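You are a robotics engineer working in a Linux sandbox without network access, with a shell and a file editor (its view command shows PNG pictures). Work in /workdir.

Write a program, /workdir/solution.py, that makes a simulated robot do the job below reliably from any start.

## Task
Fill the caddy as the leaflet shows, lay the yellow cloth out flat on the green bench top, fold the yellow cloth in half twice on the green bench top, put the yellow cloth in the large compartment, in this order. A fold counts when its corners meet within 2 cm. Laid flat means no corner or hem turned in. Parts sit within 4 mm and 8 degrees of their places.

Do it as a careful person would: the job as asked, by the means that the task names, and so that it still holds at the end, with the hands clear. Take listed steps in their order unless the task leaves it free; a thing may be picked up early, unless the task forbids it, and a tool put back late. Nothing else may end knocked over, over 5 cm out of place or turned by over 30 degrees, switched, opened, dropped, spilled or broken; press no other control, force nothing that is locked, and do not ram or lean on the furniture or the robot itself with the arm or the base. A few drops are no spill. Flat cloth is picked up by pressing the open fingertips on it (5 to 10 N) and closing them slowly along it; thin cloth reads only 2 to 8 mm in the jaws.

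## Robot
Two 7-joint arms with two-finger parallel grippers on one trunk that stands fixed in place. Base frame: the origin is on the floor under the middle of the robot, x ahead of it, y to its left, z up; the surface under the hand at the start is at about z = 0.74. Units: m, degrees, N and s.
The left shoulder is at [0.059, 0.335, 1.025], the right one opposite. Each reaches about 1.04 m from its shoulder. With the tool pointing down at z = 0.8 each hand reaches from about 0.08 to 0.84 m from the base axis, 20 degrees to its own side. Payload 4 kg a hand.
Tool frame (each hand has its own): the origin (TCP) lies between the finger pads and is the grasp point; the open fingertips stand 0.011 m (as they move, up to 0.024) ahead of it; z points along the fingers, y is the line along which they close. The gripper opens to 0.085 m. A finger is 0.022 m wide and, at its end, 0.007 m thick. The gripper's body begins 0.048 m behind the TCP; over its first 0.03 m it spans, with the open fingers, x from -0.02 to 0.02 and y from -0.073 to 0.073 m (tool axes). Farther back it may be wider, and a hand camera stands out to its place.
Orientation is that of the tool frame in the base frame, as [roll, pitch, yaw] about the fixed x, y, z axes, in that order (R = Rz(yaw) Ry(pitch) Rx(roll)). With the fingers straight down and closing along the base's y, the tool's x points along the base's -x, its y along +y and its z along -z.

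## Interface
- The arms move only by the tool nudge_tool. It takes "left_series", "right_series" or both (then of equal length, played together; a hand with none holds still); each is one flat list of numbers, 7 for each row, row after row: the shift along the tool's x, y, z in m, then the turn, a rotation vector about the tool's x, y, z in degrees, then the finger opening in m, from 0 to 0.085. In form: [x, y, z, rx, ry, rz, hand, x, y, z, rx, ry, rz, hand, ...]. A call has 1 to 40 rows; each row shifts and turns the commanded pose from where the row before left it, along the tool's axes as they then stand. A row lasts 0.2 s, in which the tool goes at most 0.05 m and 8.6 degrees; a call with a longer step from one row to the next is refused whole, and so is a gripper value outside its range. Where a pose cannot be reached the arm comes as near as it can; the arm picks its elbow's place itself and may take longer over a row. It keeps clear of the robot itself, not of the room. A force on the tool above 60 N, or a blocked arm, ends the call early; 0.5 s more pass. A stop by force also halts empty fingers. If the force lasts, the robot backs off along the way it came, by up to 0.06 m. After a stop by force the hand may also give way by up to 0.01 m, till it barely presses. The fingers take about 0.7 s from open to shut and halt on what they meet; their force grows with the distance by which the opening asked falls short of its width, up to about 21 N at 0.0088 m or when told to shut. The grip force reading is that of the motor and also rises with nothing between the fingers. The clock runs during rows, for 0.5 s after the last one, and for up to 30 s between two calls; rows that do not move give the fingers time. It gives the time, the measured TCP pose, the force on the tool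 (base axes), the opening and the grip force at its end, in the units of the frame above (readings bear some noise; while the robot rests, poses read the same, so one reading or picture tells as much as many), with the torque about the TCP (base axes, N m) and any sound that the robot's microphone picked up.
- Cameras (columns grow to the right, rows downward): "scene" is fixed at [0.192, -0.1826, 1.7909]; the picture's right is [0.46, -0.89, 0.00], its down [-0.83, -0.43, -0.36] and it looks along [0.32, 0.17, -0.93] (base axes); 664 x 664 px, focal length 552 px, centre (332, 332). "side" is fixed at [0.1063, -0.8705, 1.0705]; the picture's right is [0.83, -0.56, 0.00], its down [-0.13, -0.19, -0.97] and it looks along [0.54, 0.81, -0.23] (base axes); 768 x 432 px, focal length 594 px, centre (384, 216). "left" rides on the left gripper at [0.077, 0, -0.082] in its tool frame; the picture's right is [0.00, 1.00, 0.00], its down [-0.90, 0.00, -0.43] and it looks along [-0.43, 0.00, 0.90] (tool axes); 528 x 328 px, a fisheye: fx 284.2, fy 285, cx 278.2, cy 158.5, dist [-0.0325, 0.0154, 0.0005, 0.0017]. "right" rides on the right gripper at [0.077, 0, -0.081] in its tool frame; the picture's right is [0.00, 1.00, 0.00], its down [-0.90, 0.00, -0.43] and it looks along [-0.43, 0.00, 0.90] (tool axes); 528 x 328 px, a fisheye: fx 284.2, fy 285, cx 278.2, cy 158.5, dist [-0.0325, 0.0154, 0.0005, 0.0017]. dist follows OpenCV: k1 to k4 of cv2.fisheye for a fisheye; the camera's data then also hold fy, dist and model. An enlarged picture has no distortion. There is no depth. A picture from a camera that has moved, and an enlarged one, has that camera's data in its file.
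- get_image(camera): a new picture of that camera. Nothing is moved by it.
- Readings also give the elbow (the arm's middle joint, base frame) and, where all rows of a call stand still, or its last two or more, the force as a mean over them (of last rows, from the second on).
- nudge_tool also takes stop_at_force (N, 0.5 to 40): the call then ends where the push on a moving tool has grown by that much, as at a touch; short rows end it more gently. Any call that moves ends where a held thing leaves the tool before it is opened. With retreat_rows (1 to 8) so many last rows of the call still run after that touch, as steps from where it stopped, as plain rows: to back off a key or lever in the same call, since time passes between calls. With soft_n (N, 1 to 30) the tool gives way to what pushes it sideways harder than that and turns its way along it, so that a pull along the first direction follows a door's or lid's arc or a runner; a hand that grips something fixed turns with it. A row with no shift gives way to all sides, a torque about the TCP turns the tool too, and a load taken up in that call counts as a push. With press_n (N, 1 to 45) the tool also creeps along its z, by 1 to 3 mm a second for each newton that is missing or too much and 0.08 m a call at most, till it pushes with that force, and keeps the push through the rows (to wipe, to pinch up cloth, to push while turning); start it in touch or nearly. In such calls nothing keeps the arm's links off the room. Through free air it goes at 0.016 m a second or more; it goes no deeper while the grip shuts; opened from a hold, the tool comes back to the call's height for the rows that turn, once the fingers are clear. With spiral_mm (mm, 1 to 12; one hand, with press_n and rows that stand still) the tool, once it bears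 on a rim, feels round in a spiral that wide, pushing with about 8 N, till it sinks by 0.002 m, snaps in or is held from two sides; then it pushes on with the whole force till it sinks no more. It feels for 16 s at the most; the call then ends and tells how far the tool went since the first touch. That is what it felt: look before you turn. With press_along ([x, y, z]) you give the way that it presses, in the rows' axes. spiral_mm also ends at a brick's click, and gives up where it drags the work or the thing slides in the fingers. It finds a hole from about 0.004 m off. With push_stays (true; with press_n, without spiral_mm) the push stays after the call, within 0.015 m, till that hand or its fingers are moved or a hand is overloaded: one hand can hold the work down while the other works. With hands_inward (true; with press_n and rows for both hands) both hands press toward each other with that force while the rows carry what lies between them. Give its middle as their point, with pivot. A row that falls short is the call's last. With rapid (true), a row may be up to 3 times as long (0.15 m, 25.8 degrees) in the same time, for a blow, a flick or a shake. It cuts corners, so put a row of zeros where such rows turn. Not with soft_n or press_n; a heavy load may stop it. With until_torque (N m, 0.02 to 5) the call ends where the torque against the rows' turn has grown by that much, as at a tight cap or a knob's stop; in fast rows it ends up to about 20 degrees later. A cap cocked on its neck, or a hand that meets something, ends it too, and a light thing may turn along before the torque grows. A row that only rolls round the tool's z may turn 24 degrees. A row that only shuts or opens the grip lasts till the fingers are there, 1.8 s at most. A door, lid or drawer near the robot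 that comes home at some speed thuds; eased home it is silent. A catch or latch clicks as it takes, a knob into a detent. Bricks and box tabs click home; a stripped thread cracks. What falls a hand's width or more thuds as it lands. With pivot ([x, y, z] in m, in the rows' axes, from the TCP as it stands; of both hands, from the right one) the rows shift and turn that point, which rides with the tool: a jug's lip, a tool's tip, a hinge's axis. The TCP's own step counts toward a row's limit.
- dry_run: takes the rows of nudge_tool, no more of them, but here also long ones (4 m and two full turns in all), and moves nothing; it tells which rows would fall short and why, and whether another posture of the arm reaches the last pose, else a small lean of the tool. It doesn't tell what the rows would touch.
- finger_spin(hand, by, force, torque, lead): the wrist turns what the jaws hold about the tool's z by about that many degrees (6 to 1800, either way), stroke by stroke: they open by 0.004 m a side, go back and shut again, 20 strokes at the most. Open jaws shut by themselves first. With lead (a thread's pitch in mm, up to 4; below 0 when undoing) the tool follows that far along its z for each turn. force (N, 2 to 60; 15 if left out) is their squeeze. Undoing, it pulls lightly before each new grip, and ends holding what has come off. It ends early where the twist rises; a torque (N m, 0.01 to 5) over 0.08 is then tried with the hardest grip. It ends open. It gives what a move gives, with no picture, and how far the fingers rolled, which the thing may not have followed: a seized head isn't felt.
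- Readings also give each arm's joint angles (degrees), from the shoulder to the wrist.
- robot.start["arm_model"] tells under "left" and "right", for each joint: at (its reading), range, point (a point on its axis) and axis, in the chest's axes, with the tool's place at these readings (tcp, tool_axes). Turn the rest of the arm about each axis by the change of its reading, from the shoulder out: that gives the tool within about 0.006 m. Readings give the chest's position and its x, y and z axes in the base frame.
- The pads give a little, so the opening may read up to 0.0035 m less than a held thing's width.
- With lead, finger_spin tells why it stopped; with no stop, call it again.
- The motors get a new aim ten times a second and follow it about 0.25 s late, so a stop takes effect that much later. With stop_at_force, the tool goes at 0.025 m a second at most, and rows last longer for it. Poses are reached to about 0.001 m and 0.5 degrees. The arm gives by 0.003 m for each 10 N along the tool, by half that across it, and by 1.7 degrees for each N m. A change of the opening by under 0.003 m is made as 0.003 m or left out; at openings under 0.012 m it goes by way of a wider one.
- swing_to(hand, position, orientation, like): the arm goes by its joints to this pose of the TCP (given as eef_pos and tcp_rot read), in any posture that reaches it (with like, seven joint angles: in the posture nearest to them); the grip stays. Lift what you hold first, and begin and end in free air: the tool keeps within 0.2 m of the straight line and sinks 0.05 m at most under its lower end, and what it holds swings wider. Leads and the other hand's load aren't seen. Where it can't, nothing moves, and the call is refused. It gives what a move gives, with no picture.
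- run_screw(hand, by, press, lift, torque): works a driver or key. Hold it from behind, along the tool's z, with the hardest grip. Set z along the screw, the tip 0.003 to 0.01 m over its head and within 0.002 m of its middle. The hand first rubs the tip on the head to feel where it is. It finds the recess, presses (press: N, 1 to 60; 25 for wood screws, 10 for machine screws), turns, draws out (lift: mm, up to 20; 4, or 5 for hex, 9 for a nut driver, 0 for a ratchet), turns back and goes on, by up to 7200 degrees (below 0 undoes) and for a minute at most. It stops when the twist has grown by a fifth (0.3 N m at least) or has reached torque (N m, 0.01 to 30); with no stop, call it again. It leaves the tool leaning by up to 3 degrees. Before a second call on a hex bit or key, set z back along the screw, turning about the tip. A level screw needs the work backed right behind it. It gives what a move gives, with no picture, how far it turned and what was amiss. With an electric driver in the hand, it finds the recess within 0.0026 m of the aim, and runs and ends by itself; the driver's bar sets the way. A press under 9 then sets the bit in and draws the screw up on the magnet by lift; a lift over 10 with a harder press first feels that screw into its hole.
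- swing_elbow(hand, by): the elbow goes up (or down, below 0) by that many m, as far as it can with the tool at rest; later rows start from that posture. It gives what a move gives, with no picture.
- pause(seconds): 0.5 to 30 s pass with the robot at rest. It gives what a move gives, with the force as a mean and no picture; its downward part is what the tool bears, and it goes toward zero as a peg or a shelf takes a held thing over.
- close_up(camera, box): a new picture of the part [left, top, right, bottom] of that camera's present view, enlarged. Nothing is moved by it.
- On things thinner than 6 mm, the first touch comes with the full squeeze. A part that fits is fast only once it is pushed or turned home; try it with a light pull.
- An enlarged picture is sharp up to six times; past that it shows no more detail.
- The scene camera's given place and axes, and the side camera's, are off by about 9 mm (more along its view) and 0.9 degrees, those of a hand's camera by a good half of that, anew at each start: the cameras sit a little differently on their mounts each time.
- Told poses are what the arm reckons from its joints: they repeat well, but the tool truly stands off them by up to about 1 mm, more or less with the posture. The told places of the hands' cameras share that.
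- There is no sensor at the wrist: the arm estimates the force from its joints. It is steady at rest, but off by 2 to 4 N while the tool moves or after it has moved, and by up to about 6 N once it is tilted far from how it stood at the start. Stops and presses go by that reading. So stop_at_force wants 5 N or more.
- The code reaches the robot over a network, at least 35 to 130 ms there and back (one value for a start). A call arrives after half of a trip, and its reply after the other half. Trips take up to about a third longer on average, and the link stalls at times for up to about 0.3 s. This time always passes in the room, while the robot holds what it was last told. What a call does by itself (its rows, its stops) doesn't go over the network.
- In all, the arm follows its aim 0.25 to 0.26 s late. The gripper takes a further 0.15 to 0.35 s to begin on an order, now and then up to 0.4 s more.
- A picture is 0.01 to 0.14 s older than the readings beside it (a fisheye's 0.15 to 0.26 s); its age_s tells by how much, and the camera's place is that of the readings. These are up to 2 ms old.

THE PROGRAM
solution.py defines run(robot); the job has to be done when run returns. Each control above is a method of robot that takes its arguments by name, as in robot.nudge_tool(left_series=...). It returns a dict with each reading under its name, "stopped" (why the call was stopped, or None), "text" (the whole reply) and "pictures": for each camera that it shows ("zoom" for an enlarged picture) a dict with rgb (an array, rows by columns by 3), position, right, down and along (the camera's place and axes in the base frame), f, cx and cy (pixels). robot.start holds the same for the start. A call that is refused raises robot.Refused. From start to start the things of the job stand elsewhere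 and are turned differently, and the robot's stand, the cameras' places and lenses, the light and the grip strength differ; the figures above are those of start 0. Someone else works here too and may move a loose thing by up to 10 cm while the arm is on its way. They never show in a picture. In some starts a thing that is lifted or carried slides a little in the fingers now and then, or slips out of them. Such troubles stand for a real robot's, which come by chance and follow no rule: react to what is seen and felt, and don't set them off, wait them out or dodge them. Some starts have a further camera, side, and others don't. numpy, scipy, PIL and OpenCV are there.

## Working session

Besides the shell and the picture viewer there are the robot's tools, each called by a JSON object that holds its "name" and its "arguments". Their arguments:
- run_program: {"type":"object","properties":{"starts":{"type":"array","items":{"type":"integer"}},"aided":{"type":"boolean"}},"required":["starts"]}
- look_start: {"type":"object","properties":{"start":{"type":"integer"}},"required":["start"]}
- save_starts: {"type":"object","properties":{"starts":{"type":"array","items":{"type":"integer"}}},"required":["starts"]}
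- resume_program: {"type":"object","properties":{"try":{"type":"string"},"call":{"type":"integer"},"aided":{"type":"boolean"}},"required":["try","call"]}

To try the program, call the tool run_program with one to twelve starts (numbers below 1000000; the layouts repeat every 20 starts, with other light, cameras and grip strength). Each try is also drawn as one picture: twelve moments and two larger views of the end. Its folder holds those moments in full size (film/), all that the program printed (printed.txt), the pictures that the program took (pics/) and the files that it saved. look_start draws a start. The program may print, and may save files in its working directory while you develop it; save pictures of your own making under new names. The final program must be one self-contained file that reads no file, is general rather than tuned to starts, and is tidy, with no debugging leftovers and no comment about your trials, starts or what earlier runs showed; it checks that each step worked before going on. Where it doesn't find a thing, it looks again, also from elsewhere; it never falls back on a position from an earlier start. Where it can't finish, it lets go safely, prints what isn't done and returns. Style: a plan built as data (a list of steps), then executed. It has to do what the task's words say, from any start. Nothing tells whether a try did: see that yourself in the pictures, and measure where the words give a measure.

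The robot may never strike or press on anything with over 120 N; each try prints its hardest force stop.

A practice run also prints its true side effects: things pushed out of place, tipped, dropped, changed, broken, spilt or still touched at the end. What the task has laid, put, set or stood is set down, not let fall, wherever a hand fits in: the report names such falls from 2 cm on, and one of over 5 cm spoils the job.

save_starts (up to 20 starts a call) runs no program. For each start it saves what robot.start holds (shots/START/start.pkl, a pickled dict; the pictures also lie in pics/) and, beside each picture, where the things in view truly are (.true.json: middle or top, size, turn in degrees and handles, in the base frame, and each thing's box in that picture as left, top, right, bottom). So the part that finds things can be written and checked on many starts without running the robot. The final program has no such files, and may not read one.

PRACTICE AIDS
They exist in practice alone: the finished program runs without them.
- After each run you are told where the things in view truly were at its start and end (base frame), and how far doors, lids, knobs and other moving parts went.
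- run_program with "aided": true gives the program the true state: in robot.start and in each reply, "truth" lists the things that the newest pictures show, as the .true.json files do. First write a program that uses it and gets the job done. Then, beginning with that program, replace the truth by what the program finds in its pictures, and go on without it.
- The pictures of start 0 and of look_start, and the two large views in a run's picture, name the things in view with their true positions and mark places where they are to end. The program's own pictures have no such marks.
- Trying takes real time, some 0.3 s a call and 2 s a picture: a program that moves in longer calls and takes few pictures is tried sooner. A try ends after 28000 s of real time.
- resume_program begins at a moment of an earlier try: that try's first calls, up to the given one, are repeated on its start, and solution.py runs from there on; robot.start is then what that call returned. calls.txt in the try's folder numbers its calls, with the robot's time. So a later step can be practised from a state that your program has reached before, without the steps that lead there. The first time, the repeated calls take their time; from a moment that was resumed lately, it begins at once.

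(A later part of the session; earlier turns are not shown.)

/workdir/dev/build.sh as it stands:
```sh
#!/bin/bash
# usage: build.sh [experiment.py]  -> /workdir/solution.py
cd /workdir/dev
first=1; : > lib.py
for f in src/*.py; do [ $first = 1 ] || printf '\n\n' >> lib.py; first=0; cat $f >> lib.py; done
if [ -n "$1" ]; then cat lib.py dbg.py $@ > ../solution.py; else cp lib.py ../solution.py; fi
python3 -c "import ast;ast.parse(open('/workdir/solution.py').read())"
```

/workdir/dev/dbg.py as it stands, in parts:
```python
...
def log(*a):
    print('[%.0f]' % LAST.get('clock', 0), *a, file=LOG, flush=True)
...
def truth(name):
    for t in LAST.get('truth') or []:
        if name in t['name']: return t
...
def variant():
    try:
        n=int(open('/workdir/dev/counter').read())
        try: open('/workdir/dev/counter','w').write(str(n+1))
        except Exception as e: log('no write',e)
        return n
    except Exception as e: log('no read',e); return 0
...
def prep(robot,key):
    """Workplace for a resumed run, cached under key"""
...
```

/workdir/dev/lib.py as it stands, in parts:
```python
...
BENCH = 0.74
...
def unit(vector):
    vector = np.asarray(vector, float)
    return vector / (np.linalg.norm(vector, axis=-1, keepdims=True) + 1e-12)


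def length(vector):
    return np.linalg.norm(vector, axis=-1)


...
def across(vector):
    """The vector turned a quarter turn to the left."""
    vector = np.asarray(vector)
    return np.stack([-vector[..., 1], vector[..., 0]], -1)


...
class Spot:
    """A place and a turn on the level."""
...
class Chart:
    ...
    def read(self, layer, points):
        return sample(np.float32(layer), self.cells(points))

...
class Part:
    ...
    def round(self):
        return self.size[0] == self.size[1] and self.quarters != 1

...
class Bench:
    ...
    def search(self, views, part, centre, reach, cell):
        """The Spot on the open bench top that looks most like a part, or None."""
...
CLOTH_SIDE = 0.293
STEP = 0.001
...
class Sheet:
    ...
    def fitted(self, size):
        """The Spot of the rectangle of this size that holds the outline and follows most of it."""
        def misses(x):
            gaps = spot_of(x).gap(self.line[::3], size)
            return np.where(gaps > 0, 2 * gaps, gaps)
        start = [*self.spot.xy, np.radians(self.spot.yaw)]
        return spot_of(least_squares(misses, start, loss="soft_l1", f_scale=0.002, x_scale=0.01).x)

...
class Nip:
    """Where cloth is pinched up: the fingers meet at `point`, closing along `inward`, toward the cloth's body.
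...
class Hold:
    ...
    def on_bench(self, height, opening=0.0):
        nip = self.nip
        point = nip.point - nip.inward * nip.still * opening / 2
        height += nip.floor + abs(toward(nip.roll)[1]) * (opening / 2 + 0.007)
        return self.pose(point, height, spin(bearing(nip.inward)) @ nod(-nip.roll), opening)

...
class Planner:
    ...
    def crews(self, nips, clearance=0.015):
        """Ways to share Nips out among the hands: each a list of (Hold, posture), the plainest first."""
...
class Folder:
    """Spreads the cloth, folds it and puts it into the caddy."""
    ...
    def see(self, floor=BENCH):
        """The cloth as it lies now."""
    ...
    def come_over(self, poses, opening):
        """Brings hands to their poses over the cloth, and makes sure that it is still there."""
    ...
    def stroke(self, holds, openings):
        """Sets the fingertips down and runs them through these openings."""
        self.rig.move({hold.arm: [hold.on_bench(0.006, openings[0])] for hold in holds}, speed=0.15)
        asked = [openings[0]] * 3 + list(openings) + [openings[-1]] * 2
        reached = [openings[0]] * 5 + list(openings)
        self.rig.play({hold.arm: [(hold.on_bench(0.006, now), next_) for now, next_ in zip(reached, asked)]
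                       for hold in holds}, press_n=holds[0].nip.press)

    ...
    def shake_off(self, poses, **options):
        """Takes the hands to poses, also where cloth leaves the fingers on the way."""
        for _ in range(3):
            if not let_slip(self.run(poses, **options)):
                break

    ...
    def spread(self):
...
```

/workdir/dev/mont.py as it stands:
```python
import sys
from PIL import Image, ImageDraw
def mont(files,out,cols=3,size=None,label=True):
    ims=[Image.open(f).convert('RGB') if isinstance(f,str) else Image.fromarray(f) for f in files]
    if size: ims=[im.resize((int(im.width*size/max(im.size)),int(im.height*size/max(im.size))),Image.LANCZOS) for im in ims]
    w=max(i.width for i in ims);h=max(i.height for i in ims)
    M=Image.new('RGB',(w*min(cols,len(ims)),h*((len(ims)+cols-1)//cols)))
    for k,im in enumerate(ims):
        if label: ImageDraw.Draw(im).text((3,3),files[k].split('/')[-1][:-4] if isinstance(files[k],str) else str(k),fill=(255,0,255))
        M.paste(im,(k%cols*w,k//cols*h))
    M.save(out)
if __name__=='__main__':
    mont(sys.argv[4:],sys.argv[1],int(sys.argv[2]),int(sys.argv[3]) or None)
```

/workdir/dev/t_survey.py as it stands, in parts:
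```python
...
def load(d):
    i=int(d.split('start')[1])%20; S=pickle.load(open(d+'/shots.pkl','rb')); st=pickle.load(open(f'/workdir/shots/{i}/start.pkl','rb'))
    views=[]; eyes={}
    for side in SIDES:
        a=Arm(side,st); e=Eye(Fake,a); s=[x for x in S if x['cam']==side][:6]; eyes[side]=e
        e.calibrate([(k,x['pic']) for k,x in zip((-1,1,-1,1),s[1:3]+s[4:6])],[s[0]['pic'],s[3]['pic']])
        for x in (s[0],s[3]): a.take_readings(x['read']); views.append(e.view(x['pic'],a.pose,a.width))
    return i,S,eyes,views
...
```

```bash
cd /workdir/dev; python3 summ.py '145*' 44
```

```text
== 145_start148 1505s 
  LAY@188/381s [0: 0.24] toss w2.0 [1: 0.41] pair w2.3/2.3 [2: 0.98 lack13 min261/400 h18] wipe [3: 0.98 lack12 min276/400 h15] wipe [4: 1.0 lack4 min282/409 h15] 
  F1@241/537s trail-1.0 <MISHAP fold the cloth in half the arms stand> [5: 298x297 gaps[282, 293] h15] trail1.0 w2.3/2.3 [6: 301x150 gaps[4, 7] h11] 
  F2@272/628s e-1.5 ov-291.6 slide12 [7: 284x150 max287 [7, 285, 3, 287, 287, 285] h10] e-1.0 ov25.9 w2.3 [8: 159x150 max31 [23, 31, 4, 22, 23, 28] h36] <SPOILT it does not lie as it should> 
  LAY@293/686s [9: 0.26] toss w2.0 [10: 0.61] toss w2.0 [11: 0.4] pair w2.3/2.0 [12: 0.77] pair-hem w1.6/2.3 [13: 0.84] wipe <! 362 nudge_tool stopped in row 2 (right han> [14: 0.87] wipe <! 372 nudge_tool stopped in row 2 (right han> [15: 0.85] wipe [16: 0.86] wipe [17: 0.86] wipe <! 397 nudge_tool stopped in row 2 (right han> [18: 0.88] pair-hem w2.3/2.0 [19: 0.92 lack55 min204/318 h25] wipe [20: 0.98 lack9 min270/392 h14] 
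  F1@430/1095s trail-1.0 w2.3/2.3 [21: 300x149 gaps[4, 17] h14] 
  F2@449/1159s e-1.5 ov-295.8 slide11 <! 454 nudge_tool stopped in row 2 (left hand> [22: 289x149 max292 [277, 17, 292, 4, 291, 278] h13] e-1.0 ov28.4 w2.3 [23: 157x152 max54 [53, 16, 34, 25, 54, 29] h37] <SPOILT it does not lie as it should> 
  LAY@471/1219s [24: 0.25] toss w3.1 [25: 0.27] toss w2.0 [26: 0.35] pair w2.0/2.0 [27: 0.43] pair w2.0/1.6 [28: 0.41] pair w2.0/1.6 [29: 0.44] toss 
   !    if LAST['clock']>CAP: raise RuntimeError('time cap') 
   !RuntimeError: time cap
== 145_start149 969s <MISHAP did not go home> 
  LAY@188/347s [0: 0.23] toss w1.6 [1: 0.46] pair w1.6/2.3 [2: 0.88] wipe [3: 0.9] wipe <! 239 nudge_tool stopped in row 2 (left hand> [4: 0.92 lack27 min247/380 h21] wipe [5: 0.94 lack18 min257/384 h21] wipe [6: 0.95 lack18 min257/387 h19] pair w2.3/1.6 [7: 0.97 lack25 min259/346 h16] wipe [8: 0.99 lack20 min262/370 h17] pair w1.6/1.6 [9: 1.0 lack17 min260/379 h21] wipe [10: 0.99 lack11 min270/388 h21] pair w2.1/2.1 [11: 0.99 lack17 min261/382 h14] wipe [12: 1.0 lack7 min277/404 h14] 
  F1@334/787s trail-1.0 w2.3/2.3 [13: 300x149 gaps[5, 15] h14] 
  F2@353/842s e-1.5 ov-303.1 slide36 <! 358 nudge_tool stopped in row 2 (left hand> [14: 293x148 max286 [281, 5, 285, 23, 286, 280] h14] e0.0 ov22.7 w2.3 [15: 156x151 max25 [23, 3, 16, 25, 24, 16] h25] 
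  SLIDE@374/891s slide142 <! 379 nudge_tool stopped in row 2 (left hand> 
  STOW@380/910s [16: 156x152 max25 [23, 4, 16, 25, 23, 17] h25] w5.2 [17: 162x157 max21 [21, 4, 4, 20, 20, 8] h29] <DONE>
== 145_start150 1197s <! 150 nudge_tool stopped in row 11 (right ha> <LOST 0.0> <MISHAP dauber it slipped out of the fingers> <REC inspect 2 0.98 0.84 ([0.7, -0.9], 0) 180> <REC inspect 2 0.96 0.86 ([0.0, -1.2], 0) 180> <REC move 0.0 -68 [0.48 0.  ] 60> <REC take left 0 0.0 0.02 0.07 short 0.001> <REC inspect 1 0.9 0.88 ([-0.8, 0.4], 0) 93> <REC move 50 0.0 [0.48 0.  ] 180> <REC take left 0 0.0 0.02 0.07 short -0.001> <REC inspect 0 0.9 0.77 ([-0.3, 0.7], 0) 0> <REC inspect 0 0.91 0.66 ([0.1, 0.4], 0) 0> 
  LAY@254/493s [0: 0.21] toss w2.4 [1: 0.65] pair-hem w2.4/1.9 [2: 0.89] wipe <! 292 nudge_tool stopped in row 2 (left hand> [3: 0.99 lack17 min271/385 h14] wipe [4: 1.0 lack9 min281/398 h13] 
  F1@306/650s trail-1.0 w2.4/2.4 [5: 301x151 gaps[15, 18] h22] 
  F2@324/700s e2.5 ov-420.2 slide36 [6: 273x150 max294 [17, 278, 18, 282, 294, 267] h15] <SPOILT it does not lie as it should> 
  LAY@332/716s [7: 0.46] toss w1.9 [8: 0.5] pair same w2.7/1.6 [9: 0.45] pair w2.4/1.9 [10: 0.53] toss w2.4 [11: 0.45] pair w1.9/2.4 [12: 0.98 lack22 min264/368 h19] wipe [13: 1.0 lack10 min275/394 h19] 
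  F1@426/1000s trail-1.0 w2.4/1.9 [14: 299x151 gaps[5, 17] h24] 
  F2@444/1051s e2.0 ov-418.7 slide36 [15: 294x149 max286 [286, 20, 279, 5, 283, 282] h21] e-0.5 ov24.3 w2.4 [16: 151x149 max33 [23, 33, 28, 4, 29, 20] h27] 
  SLIDE@464/1099s slide121 
  STOW@469/1115s [17: 150x148 max33 [25, 33, 29, 5, 28, 22] h28] w1.9 <MISHAP put the cloth in the large compartmen> [18: 151x150 max32 [25, 32, 28, 4, 28, 23] h29] w2.7 [19: 158x154 max39 [39, 33, 25, 3, 27, 37] h39] <DONE>
== 145_start151 996s <MISHAP black brush it is not where it was> <REC inspect 0 0.97 0.92 ([0.1, 0.4], -0.2) 0> <REC inspect 0 0.99 0.9 ([-0.0, 0.0], -0.2) 0> 
  LAY@154/286s [0: 0.18] toss w1.9 [1: 0.37] pair w1.9/1.9 [2: 0.74] pair w0.0/2.4 <MISHAP the fingers did not get hold of it> [3: 0.74] toss <! 208 nudge_tool stopped in row 8 (left hand> w0.0 <MISHAP the fingers did not get hold of it> [4: 0.74] pair same w2.9/3.1 [5: 0.76] pair w2.4/3.1 [6: 0.64] pair w1.7/2.9 [7: 0.84] wipe <! 275 nudge_tool stopped in row 2 (left hand> [8: 0.97 lack47 min221/309 h16] pair same w1.7/1.9 [9: 0.99 lack21 min265/371 h19] wipe [10: 1.01 lack12 min275/384 h19] pair w1.9/1.9 [11: 1.01 lack8 min276/392 h14] 
  F1@324/815s trail-1.0 w2.4/2.4 [12: 299x150 gaps[10, 20] h10] 
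  F2@343/875s e-2.5 ov-353.7 slide1 <! 348 nudge_tool stopped in row 2 (left hand> [13: 293x152 max286 [286, 18, 270, 20, 283, 273] h10] e-1.0 ov22.9 w2.4 [14: 156x151 max31 [31, 29, 22, 20, 13, 27] h19] 
  SLIDE@364/928s slide-130 <! 369 nudge_tool stopped in row 2 (left hand> 
  STOW@370/946s [15: 153x153 max29 [29, 29, 21, 19, 12, 25] h19] w4.3 [16: 159x159 max27 [27, 25, 11, 2, 9, 27] h26] <DONE>
== 145_start152 1500s <MISHAP cream brush it is not where it was> <REC inspect 0 1.0 0.79 ([1.2, -2.4], 0.4) 0> <REC inspect 0 1.0 0.74 ([0.1, -1.9], 0.8) 0> 
  LAY@192/367s [0: 0.21] toss w0.0 <MISHAP the fingers did not get hold of it> [1: 0.23] toss w2.8 [2: 0.4] toss w2.8 [3: 0.4] pair w4.0/1.5 <! 241 nudge_tool stopped in row 8 (left hand> <MISHAP it slipped out of the fingers> [4: 0.23] toss w1.9 [5: 0.38] pair w2.5/1.9 [6: 0.96 lack23 min250/374 h19] wipe [7: 0.98 lack11 min261/395 h19] wipe [8: 0.99 lack9 min278/398 h16] 
  F1@306/695s trail-1.0 w2.5/2.5 [9: 301x150 gaps[14, 14] h20] 
  F2@325/750s e-5.5 ov-386.5 slide24 [10: 293x149 max290 [288, 14, 284, 18, 290, 283] h20] e-2.0 ov23.2 w2.5 [11: 152x151 max38 [29, 17, 38, 35, 15, 38] h38] 
  SLIDE@346/801s slide146 <! 351 nudge_tool stopped in row 2 (left hand> 
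  STOW@352/816s [12: 155x152 max39 [29, 16, 39, 38, 15, 38] h38] w3.7 [13: 164x163 max20 [16, 5, 18, 20, 11, 17] h33] <SPOILT it does not lie as it should> 
  LAY@374/871s [14: 0.28] fetch w2.8 [15: 0.37] pair w9.9/2.8 [16: 0.37] toss w2.5 [17: 0.5] pair w2.8/1.9 [18: 0.48] pair w1.9/2.5 [19: 0.47] toss w2.5 [20: 0.47] pair w1.9/2.5 [21: 0.48] pair w2.5/1.9 [22: 0.46] toss w0.0 <! 512 nudge_tool stopped in row 1 (left hand> <MISHAP the fingers did not get hold of it> [23: 0.47] pair w7.7/2.5 [24: 0.47] pair w1.5/3.7 [25: 0.54] pair w1.5/1.9 
   !    if LAST['clock']>CAP: raise RuntimeError('time cap') 
   !RuntimeError: time cap
== 145_start153 1504s <MISHAP black brush it is not where it was> <REC inspect 0 1.0 0.82 ([-0.5, 0.5], 0.6) 0> <REC inspect 0 1.0 0.95 ([0.2, 0.5], 0.5) 0> 
  LAY@172/299s [0: 0.23] toss w2.0 [1: 0.42] pair w2.5/2.0 [2: 0.89] wipe [3: 0.91 lack26 min254/386 h23] wipe <! 221 nudge_tool stopped in row 2 (left hand> [4: 0.98 lack12 min280/399 h9] pair w2.0/2.0 [5: 0.99 lack16 min269/387 h16] wipe [6: 1.0 lack7 min282/402 h13] 
  F1@250/518s trail-1.0 w2.5/2.5 [7: 300x149 gaps[10, 19] h17] 
  F2@269/575s e-1.5 ov-301.7 slide12 <! 274 nudge_tool stopped in row 2 (left hand> [8: 294x150 max291 [289, 11, 285, 19, 291, 283] h13] e0.8 ov24.0 w2.5 [9: 156x150 max74 [21, 9, 71, 58, 17, 74] h30] <SPOILT it does not lie as it should> 
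  LAY@290/626s [10: 0.25] toss w2.7 [11: 0.24] toss w2.0 [12: 0.73] toss w2.5 [13: 0.62] toss w2.0 [14: 0.4] pair w1.5/2.0 [15: 0.79] pair w2.5/1.5 [16: 0.98 lack21 min273/381 h15] wipe [17: 1.0 lack5 min285/404 h10] 
  F1@396/952s trail-1.0 w2.5/2.5 [18: 303x151 gaps[8, 11] h14] 
  F2@415/1003s e-1.0 ov-254.9 slide36 <! 420 nudge_tool stopped in row 2 (left hand> [19: 294x150 max289 [7, 283, 10, 287, 289, 282] h12] e0.2 ov23.2 w2.5 [20: 158x150 max19 [6, 15, 9, 17, 11, 19] h26] 
  SLIDE@437/1056s slide170 <! 442 nudge_tool stopped in row 2 (left hand> 
  STOW@443/1076s [21: 153x152 max17 [6, 13, 9, 17, 9, 17] h24] w3.5 [22: 181x163 max22 [5, 22, 13, 8, 17, 12] h30] <SPOILT it does not lie as it should> 
  LAY@465/1130s [23: 0.3] fetch w6.0 [24: 0.15] toss w2.0 [25: 0.42] pair <! 502 nudge_tool stopped in row 8 (left hand> w2.0/0.0 <MISHAP the fingers did not get hold of it> [26: 0.43] toss w1.3 <! 519 nudge_tool stopped in row 3 (left hand> <MISHAP it slipped out of the fingers> [27: 0.32] toss w1.5 [28: 0.36] pair w1.5/2.5 [29: 0.43] pair w2.0/1.5 [30: 0.48] pair-hem w3.2/2.7 
   !    if LAST['clock']>CAP: raise RuntimeError('time cap') 
   !RuntimeError: time cap
== 145_start154 1150s <! 141 nudge_tool stopped in row 12 (left han> <LOST 0.0> <MISHAP red tin it slipped out of the fingers> <REC inspect 0 0.92 0.85 ([-0.1, -0.1], 0) 0> 
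  LAY@171/315s [0: 0.25] toss w2.7 [1: 0.49] toss w1.5 [2: 0.35] pair w1.5/4.6 [3: 0.38] pair w1.9/2.3 [4: 0.88] pair w1.5/2.3 [5: 0.98 lack29 min259/354 h21] wipe [6: 1.0 lack5 min277/398 h21] 
  F1@263/599s trail-1.0 w2.3/2.3 [7: 302x149 gaps[19, 29] h25] 
  F2@282/658s e-1.5 ov-423.3 slide0 [8: 295x151 max288 [19, 279, 34, 286, 278, 288] h17] e-1.0 ov25.5 w2.3 [9: 158x151 max44 [10, 27, 40, 39, 17, 44] h28] 
  SLIDE@303/715s slide-119 <! 308 nudge_tool stopped in row 2 (left hand> 
  STOW@309/732s [10: 158x152 max44 [12, 25, 40, 38, 13, 44] h23] <SPOILT it does not lie as it should> 
  LAY@316/749s [11: 0.26] toss w2.3 [12: 0.49] pair w1.9/1.9 [13: 0.5] pair w1.5/1.9 [14: 0.97 lack18 min281/394 h12] pair w1.9/2.7 [15: 0.98 lack16 min253/378 h17] wipe [16: 1.0 lack6 min280/392 h15] 
  F1@393/968s trail-1.0 w2.3/2.3 [17: 302x151 gaps[21, 41] h18] 
  F2@412/1022s e-3.5 ov-421.5 slide36 [18: 297x150 max290 [21, 278, 42, 262, 290, 251] h18] e-1.0 ov25.1 w2.3 [19: 151x150 max52 [19, 22, 44, 52, 23, 34] h37] 
  SLIDE@432/1072s slide151 
  STOW@437/1091s [20: 157x149 max54 [16, 17, 42, 54, 17, 40] h34] w3.0 [21: 154x150 max54 [12, 14, 42, 54, 17, 46] h36] <DONE>
== 145_start155 1504s 
  LAY@167/295s [0: 0.2] toss w2.7 [1: 0.48] pair w2.7/0.0 <MISHAP the fingers did not get hold of it> [2: 0.48] pair w3.4/0.0 <MISHAP the fingers did not get hold of it> [3: 0.49] toss w1.5 [4: 0.37] pair-hem w1.5/4.6 [5: 0.24] toss w1.9 [6: 0.4] pair w1.5/0.0 <MISHAP the fingers did not get hold of it> [7: 0.39] toss w1.9 [8: 0.45] toss w1.9 [9: 0.52] pair-hem same w1.9/2.7 [10: 0.74] pair w1.9/1.9 [11: 0.99 lack26 min261/371 h17] wipe [12: 0.99 lack9 min274/394 h17] 
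  F1@338/802s trail-1.0 w2.3/2.3 [13: 300x150 gaps[21, 23] h21] 
  F2@356/851s e-5.0 ov-359.8 slide13 [14: 295x149 max288 [285, 17, 278, 23, 288, 276] h21] e-1.7 ov22.8 w2.3 [15: 159x149 max53 [21, 37, 48, 22, 53, 16] h35] <SPOILT it does not lie as it should> 
  LAY@376/899s [16: 0.25] toss w2.3 [17: 0.5] pair w2.7/1.9 [18: 0.49] pair w1.5/1.1 <! 421 nudge_tool stopped in row 20 (right ha> <MISHAP it slipped out of the fingers> [19: 0.39] toss w3.4 [20: 0.24] toss w1.5 [21: 0.51] toss w2.3 [22: 0.52] toss w1.9 [23: 0.53] pair w2.3/2.3 [24: 0.96 lack28 min247/346 h21] wipe [25: 0.99 lack18 min262/386 h17] wipe [26: 0.98 lack9 min274/390 h17] 
  F1@523/1349s trail-1.0 w2.3/2.3 [27: 301x150 gaps[21, 24] h22] 
  F2@542/1406s e-5.1 ov-364.5 slide12 <! 547 nudge_tool stopped in row 2 (left hand> [28: 293x149 max285 [29, 274, 22, 285, 281, 281] h22] e-1.9 ov23.4 w2.3 [29: 158x151 max38 [26, 37, 13, 28, 21, 38] h38] 
  SLIDE@564/1460s slide134 
  STOW@569/1480s [30: 155x155 max35 [30, 35, 13, 31, 21, 35] h34] <SPOILT it does not lie as it should> 
  LAY@575/1493s [31: 0.25] toss 
   !    if LAST['clock']>CAP: raise RuntimeError('time cap') 
   !RuntimeError: time cap
== 145_start156 881s <! 258 nudge_tool stopped in row 12 (right ha> <LOST 0.0> <MISHAP black brush it slipped out of the fin> <REC inspect 0 0.94 0.87 ([-0.1, -0.3], -0.1)> <REC inspect 0 0.96 0.86 ([0.5, 0.3], -0.1) 0> <! 436 nudge_tool stopped in row 6 (right han> <LOST 0.0> <MISHAP black brush it slipped out of the fin> <REC inspect 0 0.98 0.88 ([1.0, 0.1], 0.3) 0> <REC inspect 0 0.99 0.88 ([1.1, 0.7], 0.2) 0> <TROUBLE the black brush does not get into it>
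== 145_start157 1505s 
  LAY@152/283s [0: 0.24] toss w1.6 [1: 0.44] pair w2.1/2.3 [2: 1.0 lack21 min261/376 h11] wipe [3: 1.0 lack10 min279/399 h22] 
  F1@195/412s trail-1.0 w2.3/2.3 [4: 304x155 gaps[24, 27] h24] 
  F2@216/478s e-1.5 ov-179.5 slide21 [5: 296x154 max291 [24, 277, 28, 291, 280, 288] h25] e-2.0 ov27.6 w2.9 [6: 158x151 max31 [19, 18, 7, 31, 24, 22] h26] <SPOILT it does not lie as it should> 
  LAY@237/532s [7: 0.26] toss w2.3 [8: 0.48] pair w2.3/2.1 [9: 0.48] pair w0.0/2.1 <MISHAP the fingers did not get hold of it> [10: 0.47] toss w2.1 [11: 0.42] toss w2.3 [12: 0.37] pair w2.9/2.1 <unreachable? left [0.7296 0.4152 1.0471] -11> [13: 0.75] pair w2.3/2.3 [14: 0.9] wipe [15: 0.9] wipe [16: 0.9] pair w2.1/2.3 [17: 0.97 lack26 min250/330 h17] wipe [18: 0.97 lack22 min261/358 h21] wipe [19: 0.97 lack22 min261/357 h21] pair w2.3/2.1 [20: 0.96 lack25 min259/359 h16] wipe [21: 0.96 lack18 min263/380 h20] wipe [22: 0.98 lack15 min274/383 h20] pair-hem w2.1/2.9 [23: 0.92 lack31 min250/363 h27] wipe [24: 0.99 lack15 min265/387 h20] wipe [25: 0.99 lack11 min271/398 h15] pair w2.1/2.3 [26: 1.0 lack12 min272/379 h12] wipe [27: 1.01 lack7 min282/400 h18] 
  F1@507/1380s trail-1.0 w2.3/2.3 [28: 301x149 gaps[4, 23] h23] 
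  F2@526/1438s e-1.5 ov-191.4 slide24 <! 531 nudge_tool stopped in row 2 (left hand> [29: 293x148 max293 [293, 6, 283, 23, 290, 286] h23] e-2.0 ov26.8 w2.3 [30: 154x151 max19 [10, 9, 19, 10, 15, 11] h21] 
  SLIDE@547/1487s slide131 
   !    if LAST['clock']>CAP: raise RuntimeError('time cap') 
   !RuntimeError: time cap
== 145_start158 1500s <MISHAP did not go home> <MISHAP did not go home> <MISHAP did not go home> <MISHAP dauber it is not where it was> <REC inspect 0 0.93 0.88 ([-0.2, -1.0], 0) 0> <REC inspect 0 0.93 0.88 ([-0.6, -0.9], 0) 0> 
  LAY@242/460s [0: 0.15] toss w0.0 <MISHAP the fingers did not get hold of it> [1: 0.17] toss w0.0 <MISHAP the fingers did not get hold of it> [2: 0.17] toss w3.2 [3: 0.38] pair w2.7/2.0 [4: 0.94 lack61 min219/300 h20] pair w2.0/2.0 [5: 0.96 lack50 min231/291 h18] wipe [6: 0.97 lack50 min232/317 h18] wipe <! 333 nudge_tool stopped in row 2 (left hand> [7: 0.98 lack45 min234/321 h18] pair w2.0/2.5 <! 348 nudge_tool stopped in row 17 (right ha> <MISHAP it slipped out of the fingers> [8: 0.29] toss w1.5 [9: 0.55] pair w2.5/2.0 [10: 0.9] pair-hem w1.5/2.7 [11: 0.82] wipe <! 413 nudge_tool stopped in row 2 (right han> [12: 0.87] wipe [13: 0.89] pair w2.0/2.5 [14: 0.97 lack43 min233/300 h16] wipe <! 451 nudge_tool stopped in row 2 (right han> [15: 0.98 lack40 min236/325 h20] pair w2.7/0.0 <MISHAP the fingers did not get hold of it> [16: 0.96 lack44 min230/308 h16] pair-hem w1.5/2.0 [17: 0.76] pair w2.0/1.5 [18: 0.98 lack17 min270/371 h18] wipe [19: 1.0 lack9 min275/386 h19] 
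  F1@512/1237s trail-1.0 w2.5/2.5 [20: 302x150 gaps[17, 20] h16] 
  F2@531/1297s e0.5 ov-389.0 slide0 <! 536 nudge_tool stopped in row 2 (left hand> [21: 296x152 max292 [275, 27, 282, 17, 292, 266] h15] e-0.0 ov27.9 w2.5 [22: 153x151 max40 [40, 38, 29, 18, 24, 26] h30] 
  SLIDE@553/1354s slide-146 
  STOW@558/1371s [23: 155x149 max48 [48, 43, 25, 18, 20, 35] h28] w2.0 <MISHAP put the cloth in the large compartmen> [24: 154x151 max48 [48, 42, 25, 18, 22, 33] h27] w2.5 <MISHAP put the cloth in the large compartmen> [25: 154x151 max47 [47, 41, 25, 18, 21, 33] h27] <SPOILT it does not lie as it should> 
  LAY@598/1466s [26: 0.25] toss w2.0 
   !    if LAST['clock']>CAP: raise RuntimeError('time cap') 
   !RuntimeError: time cap
== 145_start159 1505s 
  LAY@144/273s [0: 0.16] toss w3.7 [1: 0.45] pair w1.9/1.5 [2: 0.62] pair w2.2/2.2 [3: 0.99 lack22 min265/353 h19] wipe [4: 0.99 lack19 min265/371 h11] pair w1.5/1.9 [5: 0.98 lack22 min262/366 h17] wipe [6: 1.0 lack11 min277/393 h16] pair w1.5/1.9 [7: 0.99 lack14 min277/397 h11] pair w3.0/1.5 [8: 0.99 lack14 min271/383 h12] wipe [9: 1.01 lack8 min282/400 h10] 
  F1@278/685s trail-1.0 w1.9/2.2 [10: 301x151 gaps[15, 17] h17] 
  F2@297/743s e-0.5 ov-397.0 slide-36 <! 302 nudge_tool stopped in row 2 (left hand> [11: 295x150 max287 [16, 284, 15, 284, 282, 287] h15] e0.0 ov23.1 w2.2 [12: 155x149 max36 [29, 36, 14, 12, 8, 31] h37] 
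  SLIDE@319/809s slide145 
  STOW@324/828s [13: 153x149 max36 [28, 36, 14, 13, 8, 32] h41] w1.5 <MISHAP put the cloth in the large compartmen> [14: 156x148 max37 [28, 37, 14, 13, 9, 32] h41] w1.9 <MISHAP put the cloth in the large compartmen> [15: 153x150 max37 [28, 37, 15, 13, 9, 32] h40] w3.0 <MISHAP put the cloth in the large compartmen> [16: 204x103 max57 [57, 44, 7, 19, 15, 40] h37] <SPOILT it does not lie as it should> 
  LAY@384/975s [17: 0.13] toss w2.2 [18: 0.41] pair w1.5/1.5 [19: 0.37] pair w1.9/2.2 [20: 0.82] wipe <! 441 nudge_tool stopped in row 2 (right han> [21: 0.88] wipe [22: 0.89] wipe [23: 0.89] wipe <! 471 nudge_tool stopped in row 2 (left hand> [24: 0.87] pair-hem w1.9/1.9 [25: 0.98 lack14 min276/388 h12] wipe [26: 1.0 lack12 min280/397 h11] pair w1.9/1.5 [27: 0.98 lack17 min275/376 h12] wipe [28: 0.98 lack15 min275/390 h11] wipe [29: 0.98 lack12 min276/395 h11] pair w1.5/2.2 [30: 0.99 lack20 min276/385 h15] wipe [31: 0.99 lack8 min282/397 h14] 
  F1@557/1482s trail-1.0 
   !    if LAST['clock']>CAP: raise RuntimeError('time cap') 
   !RuntimeError: time cap
```

```bash
cd /workdir/dev; cat > flips.py <<'E'
"""flips.py pattern: corners before and after each flip, in the flip's lane frame"""
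import sys,glob,re,pickle,numpy as np
for d in sorted(sum([glob.glob('/workdir/runs/'+a) for a in sys.argv[1].split(',')],[])):
    L=open(d+'/log.txt').read().splitlines(); S,M=pickle.load(open(d+'/sheets.pkl','rb')); last=None
    for i,l in enumerate(L):
        m=re.search(r'SEE (\d+)',l)
        if m: last=int(m[1])
        m=re.search(r'flip (\S+) (\S+) \[ *(\S+) +(\S+) *\] (\S+)',l)
        if m and last+1<len(S):
            o=np.array([float(m[3]),float(m[4]),0.74]); a=np.radians(float(m[5])); R=np.array([[np.cos(a),-np.sin(a),0],[np.sin(a),np.cos(a),0],[0,0,1]])
            A,B=[np.int32(np.round((np.array(S[k]['truth']['own_corners'])-o)@R*1000)) for k in (last,last+1)]
            order=np.lexsort((A[:,2],A[:,0]>100))
            xy=max(np.linalg.norm((p-q)[:2]) for p in B for q in B); d3=max(np.linalg.norm(p-q) for p in B for q in B)
            print(d[-8:],last+1,'xy %2d 3d %2d'%(xy,d3),'| rest',*[f'{A[k].tolist()}>{B[k].tolist()}' for k in order[:2]],'| move',*[f'{(A[k]-[254,0,0]).tolist()}>{B[k].tolist()}' for k in order[2:]])
E
python3 flips.py '145*' | sed 's/, /,/g'; cat gal2.py
```

```text
start148 8 xy 23 3d 31 | rest [-22,74,1]>[-18,74,1] [-21,74,4]>[-16,74,4] | move [11,74,-14]>[-18,51,8] [9,68,-12]>[-8,60,27]
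start148 23 xy 54 3d 54 | rest [-21,67,2]>[-16,67,3] [-7,65,11]>[-2,64,11] | move [17,66,-5]>[-7,35,10] [16,69,-2]>[-18,13,10]
start149 15 xy 16 3d 24 | rest [-15,-69,12]>[-14,-71,3] [-20,-69,14]>[-17,-71,3] | move [11,-68,-10]>[-9,-65,25] [11,-68,13]>[-17,-55,4]
start150 16 xy 29 3d 32 | rest [-17,-72,7]>[-17,-73,3] [-14,-69,7]>[-13,-72,4] | move [15,-66,2]>[-5,-69,22] [11,-60,21]>[-17,-44,5]
start151 14 xy 30 3d 30 | rest [-17,70,1]>[-15,70,1] [-3,56,1]>[0,57,1] | move [12,69,-11]>[-16,66,13] [15,72,6]>[-21,40,2]
start152 11 xy 37 3d 38 | rest [-14,-71,6]>[-10,-72,2] [-15,-72,20]>[-12,-72,19] | move [20,-75,-8]>[-22,-65,27] [15,-72,9]>[-15,-35,10]
start153 9 xy 73 3d 73 | rest [-16,71,1]>[-12,72,1] [-18,68,11]>[-14,69,9] | move [19,71,-5]>[-21,54,5] [13,69,13]>[-2,-1,4]
start153 20 xy 18 3d 18 | rest [-15,-71,6]>[-13,-72,6] [-20,-71,11]>[-17,-71,11] | move [14,-70,-9]>[-21,-61,13] [13,-73,1]>[-18,-54,8]
start154 9 xy 43 3d 43 | rest [-17,77,1]>[-12,78,1] [-15,66,17]>[-13,72,9] | move [7,70,-17]>[-10,66,25] [17,62,15]>[-23,36,2]
start154 19 xy 37 3d 52 | rest [-22,-70,1]>[-20,-70,1] [-10,-68,18]>[-10,-67,17] | move [-15,-46,1]>[14,-54,37] [14,-73,15]>[-18,-48,8]
start155 15 xy 51 3d 52 | rest [-17,-70,1]>[-18,-70,1] [-7,-67,21]>[-8,-67,20] | move [14,-70,-4]>[-3,-57,8] [17,-67,12]>[-6,-20,13]
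start155 29 xy 37 3d 37 | rest [-15,-72,1]>[-12,-74,1] [-9,-68,22]>[-12,-71,14] | move [16,-66,-9]>[-26,-56,18] [11,-66,20]>[-20,-37,1]
start157 6 xy 27 3d 30 | rest [-16,-73,1]>[-15,-73,1] [-11,-65,23]>[-17,-68,19] | move [20,-50,-12]>[-23,-47,15] [10,-75,-5]>[-20,-52,11]
start157 30 xy 15 3d 18 | rest [-19,-71,4]>[-17,-71,5] [-11,-61,23]>[-14,-69,14] | move [20,-69,-1]>[-16,-61,7] [17,-71,4]>[-23,-57,3]
start158 22 xy 34 3d 40 | rest [-23,68,1]>[-23,68,1] [-13,68,15]>[-12,68,15] | move [-2,51,-6]>[7,51,23] [15,65,9]>[-26,45,5]
start159 12 xy 36 3d 37 | rest [-16,-63,1]>[-16,-63,1] [-13,-67,15]>[-13,-67,14] | move [14,-64,-8]>[-12,-59,12] [17,-70,7]>[-18,-31,5]
"""gal2.py run:idx,idx ... : charts with true corners"""
import sys,pickle,glob,numpy as np,cv2
from mont import mont
def draw(d,i,R=None,px=1.6):
    S,M=pickle.load(open(glob.glob('/workdir/runs/'+d+'*')[0]+'/sheets.pkl','rb')); s=S[i]
    im=np.clip(np.float32(s['tint'])*np.array([75,100,80]),0,255).astype(np.uint8)
    c=(s['line'].min(0)+s['line'].max(0))/2; R=R or (s['line'].max(0)-s['line'].min(0)).max()/2+0.015
    k=440/(2*R); A=np.array([[s['cell']*k,0,(s['corner'][0]-c[0]+R)*k],[0,-s['cell']*k,(c[1]+R-s['corner'][1])*k]])
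    im=cv2.warpAffine(im,A,(440,440),flags=cv2.INTER_CUBIC); im=np.clip((im.astype(float)-60)*1.5+40,0,255).astype(np.uint8)
    P=lambda p:(int((p[0]-c[0]+R)*k),int((c[1]+R-p[1])*k))
    if s['truth']:
        for j,p in enumerate(s['truth']['own_corners']):
            col=[(255,0,0),(0,0,255),(255,255,255),(0,0,0)][j]; cv2.circle(im,P(p),3,col,-1); cv2.putText(im,'%d:%d'%(j,round((p[2]-.74)*1000)),(5+60*j,435),0,0.5,col,1)
    for n,nips,xy,yaw in M:
        nxt=S[i+1]['n'] if i+1<len(S) else 1e9
        if s['n']<=n<nxt:
            for p,v in nips: cv2.arrowedLine(im,P(p-0.02*v),P(p+0.0*v),(255,0,255),1,tipLength=0.3)
    cv2.putText(im,'%s:%d'%(d[-3:],i),(200,14),0,0.5,(255,255,255),1)
    return im
if __name__=='__main__':
    ims=[draw(a.split(':')[0],int(i)) for a in sys.argv[2:] for i in a.split(':')[1].split(',')]
    mont(ims,'/workdir/my/a.png',int(sys.argv[1]),440)
```

```bash
cd /workdir/dev
python3 - <<'E'
import glob,re,pickle,numpy as np
for d in sorted(glob.glob('/workdir/runs/145*')):
    L=open(d+'/log.txt').read().splitlines(); S,M=pickle.load(open(d+'/sheets.pkl','rb')); last=None
    for l in L:
        m=re.search(r'SEE (\d+)',l)
        if m: last=int(m[1])
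        m=re.search(r'\[(\d+)\] STEP fold the cloth in half (\d+)',l)
        if m:
            c=np.array(S[last]['truth']['own_corners']); print(d[-8:],last,m[1],'s call',m[2],'z',np.int32(np.round((c[:,2]-.74)*1000)),[int(1000*np.linalg.norm(c[i]-c[(i+1)%4])) for i in range(4)],c.mean(0).round(2))
E
python3 gal2.py 4 145_start157:3 145_start154:6 145_start152:8 145_start155:12 145_start150:4 145_start153:6 145_start148:4 145_start159:9
```

```text
start148 4 537 s call 241 z [ 1  7 15  2] [293, 282, 295, 295] [0.44 0.2  0.75]
start148 20 1095 s call 430 z [11 10  1  1] [270, 279, 288, 287] [0.37 0.22 0.75]
start149 12 787 s call 334 z [14  1  1 10] [285, 294, 286, 277] [0.53 0.21 0.75]
start150 4 650 s call 306 z [ 6  6  1 13] [291, 289, 289, 280] [0.53 0.06 0.75]
start150 13 1000 s call 426 z [ 1 10 19  4] [286, 276, 274, 285] [0.52 0.13 0.75]
start151 11 815 s call 324 z [ 1  6  9 14] [286, 291, 276, 278] [0.42 0.27 0.75]
start152 8 695 s call 306 z [ 4  3 16  9] [293, 288, 278, 288] [0.58 0.14 0.75]
start153 6 518 s call 250 z [ 1  1  9 13] [289, 285, 282, 291] [0.46 0.27 0.75]
start153 17 952 s call 396 z [9 8 5 7] [285, 287, 287, 289] [0.5  0.15 0.75]
start154 6 599 s call 263 z [12 15 21 18] [286, 277, 278, 284] [0.53 0.1  0.76]
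start154 16 968 s call 393 z [ 5 15 13 14] [286, 281, 279, 286] [0.55 0.14 0.75]
start155 12 802 s call 338 z [ 6 13 15 17] [287, 277, 274, 283] [0.55 0.02 0.75]
start155 26 1349 s call 523 z [12 16 14 17] [281, 274, 287, 277] [0.56 0.03 0.75]
start157 3 412 s call 195 z [ 6 22  1  1] [286, 278, 291, 296] [0.47 0.13 0.75]
start157 27 1380 s call 507 z [ 4  1  5 18] [293, 287, 281, 283] [0.48 0.15 0.75]
start158 19 1237 s call 512 z [ 4 19  1 13] [281, 275, 285, 287] [0.45 0.1  0.75]
start159 9 685 s call 278 z [ 9  8  1 10] [284, 285, 282, 283] [0.52 0.12 0.75]
start159 31 1482 s call 557 z [12  6  1  8] [282, 286, 285, 283] [0.5  0.05 0.75]
```

View /workdir/my/a.png

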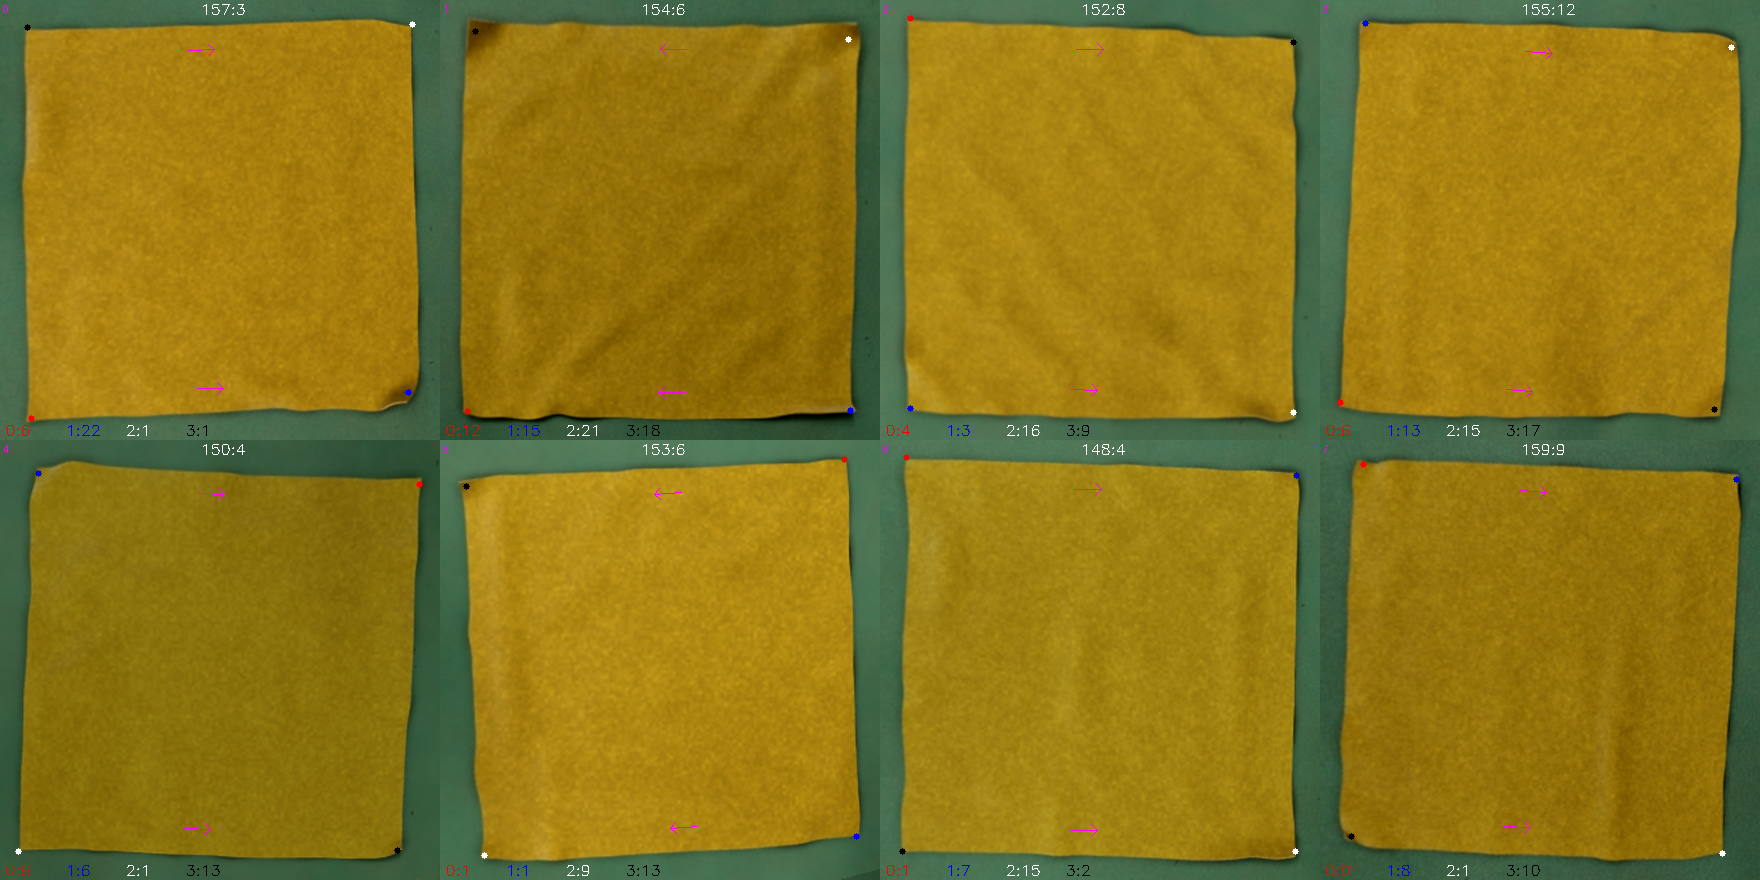

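```bash
cd /workdir/dev; cat > c45.py <<'E'
def tips_now(robot,ideal):
    robot.get_image(camera='scene'); t=truth('cloth'); c=np.array(t['own_corners']); mid=ideal.mean(0)
    out=[]
    for p,q in zip(c,ideal):
        u=unit(mid-q); out.append([int(round(1000*v)) for v in ((p[:2]-q)@u,(p[:2]-q)@across(u),p[2]-BENCH)])
    return out,'d',[int(round(1000*length(c[i]-c[(i+1)%4]))) for i in range(4)],'top',round(1000*(t['top_z']-BENCH))
def ideal_tips(F):
    s=F.sheet or F.see(); tips=s.fitted((CLOTH_SIDE,CLOTH_SIDE)).place(CLOTH_SIDE*np.array([(-0.5,-0.5),(0.5,-0.5),(0.5,0.5),(-0.5,0.5)]))
    c=np.array(truth('cloth')['own_corners'])[:,:2]
    return np.array([tips[np.argmin(length(tips-p))] for p in c])
def crimp(robot,F,tip,inward,D,ops,roll=-2,press=7,still=0.0,pic=False):
    nip=Nip(tip+D*inward,inward,span=max(ops),still=still,roll=roll,press=press)
    hold=F.planner.crews([nip])[0][0][0]
    F.layers=0; F.come_over({hold.arm:hold.on_bench(0.05,ops[0])},ops[0])
    seq=[ops[0]]
    for a,b in zip(ops,ops[1:]): seq+=list(np.linspace(a,b,max(int(abs(b-a)/0.008),1)+1)[1:])+[b]
    F.stroke([hold],seq)
    if pic: robot.get_image(camera=hold.arm.side)
    F.shake_off({hold.arm:hold.on_bench(0.05,ops[-1])})
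    if pic: robot.get_image(camera=hold.arm.side)
@exp
def run(robot):
    place=prep(robot,'154'); F=Folder(place); k=variant(); F.where=Spot(np.array([0.53,0.1]),90.0)
    for plan in PLANS[k]:
        F.sheet=None; ideal=ideal_tips(F); log('before',*tips_now(robot,ideal))
        for i,v in enumerate(plan):
            if v is None: continue
            crimp(robot,F,ideal[i],unit(ideal.mean(0)-ideal[i]),pic=True,**v); log(i,v,*tips_now(robot,ideal))
    F.see()
E
cat > e45.py <<'E'
V1=dict(D=0.042,ops=(0,0.052,0.044))
V3=dict(D=0.042,ops=(0,0.056))
V4=dict(D=0.042,ops=(0,0.056,0.038,0.056))
V5=dict(D=0.032,ops=(0,0.052,0.036,0.052))
V6=dict(D=0.032,ops=(0,0.052,0.044))
PLANS=[[(V1,V4,V4,V1)],[(V3,V3,V3,V3),(V5,V5,V6,V6)]]
E
echo 0 > counter; ./build.sh c45.py e45.py
```

```text
(no output)
```

{"name": "resume_program", "arguments": {"try": "145_start154", "call": 263, "aided": true}}

```text
start 154: the program ran to its end; ended at 789 s after 81 calls; force stops 0; side effects: polish cloth on the floor; picture: runs/146_start154/film.png
truly, at the start (base frame, m): wooden caddy middle [0.56, -0.269, 0.755], turned -118.0 degrees; divider middle [0.44, 0.359, 0.758], turned -98.0 degrees; cream shoe brush middle [0.553, 0.068, 0.759], turned 125.0 degrees; black shoe brush middle [0.518, 0.298, 0.759], turned -97.0 degrees; round dauber middle [0.484, 0.185, 0.758], turned 17.0 degrees; red wax tin middle [0.378, 0.358, 0.752], turned -162.0 degrees; yellow cloth middle [0.746, 0.346, 0.76], its own corners [[0.718, 0.352, 0.741], [0.755, 0.258, 0.742], [0.758, 0.422, 0.744], [0.704, 0.443, 0.742]], 26% lying open; green bench top top [0.68, 0.0, 0.74], turned -90.0 degrees; large compartment top [0.612, -0.297, 0.746], turned -118.0 degrees
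truly, at the end (base frame, m): wooden caddy middle [0.558, -0.268, 0.755], turned -118.0 degrees; divider middle [0.512, -0.242, 0.764], turned -118.0 degrees; cream shoe brush middle [0.493, -0.201, 0.765], turned 62.0 degrees; black shoe brush middle [0.448, -0.177, 0.765], turned -118.0 degrees; round dauber middle [0.448, -0.287, 0.764], turned -11.0 degrees; red wax tin middle [0.404, -0.263, 0.758], turned -168.0 degrees; yellow cloth middle [0.298, -0.553, 0.013], its own corners [[0.26, -0.412, 0.008], [0.217, -0.476, 0.001], [0.292, -0.717, 0.016], [0.358, -0.61, 0.001]], 44% lying open; green bench top top [0.68, 0.0, 0.74], turned -90.0 degrees; large compartment top [0.61, -0.295, 0.746], turned -118.0 degrees; shoe care set leaflet middle [0.904, 0.065, 0.873], turned -91.0 degrees
```

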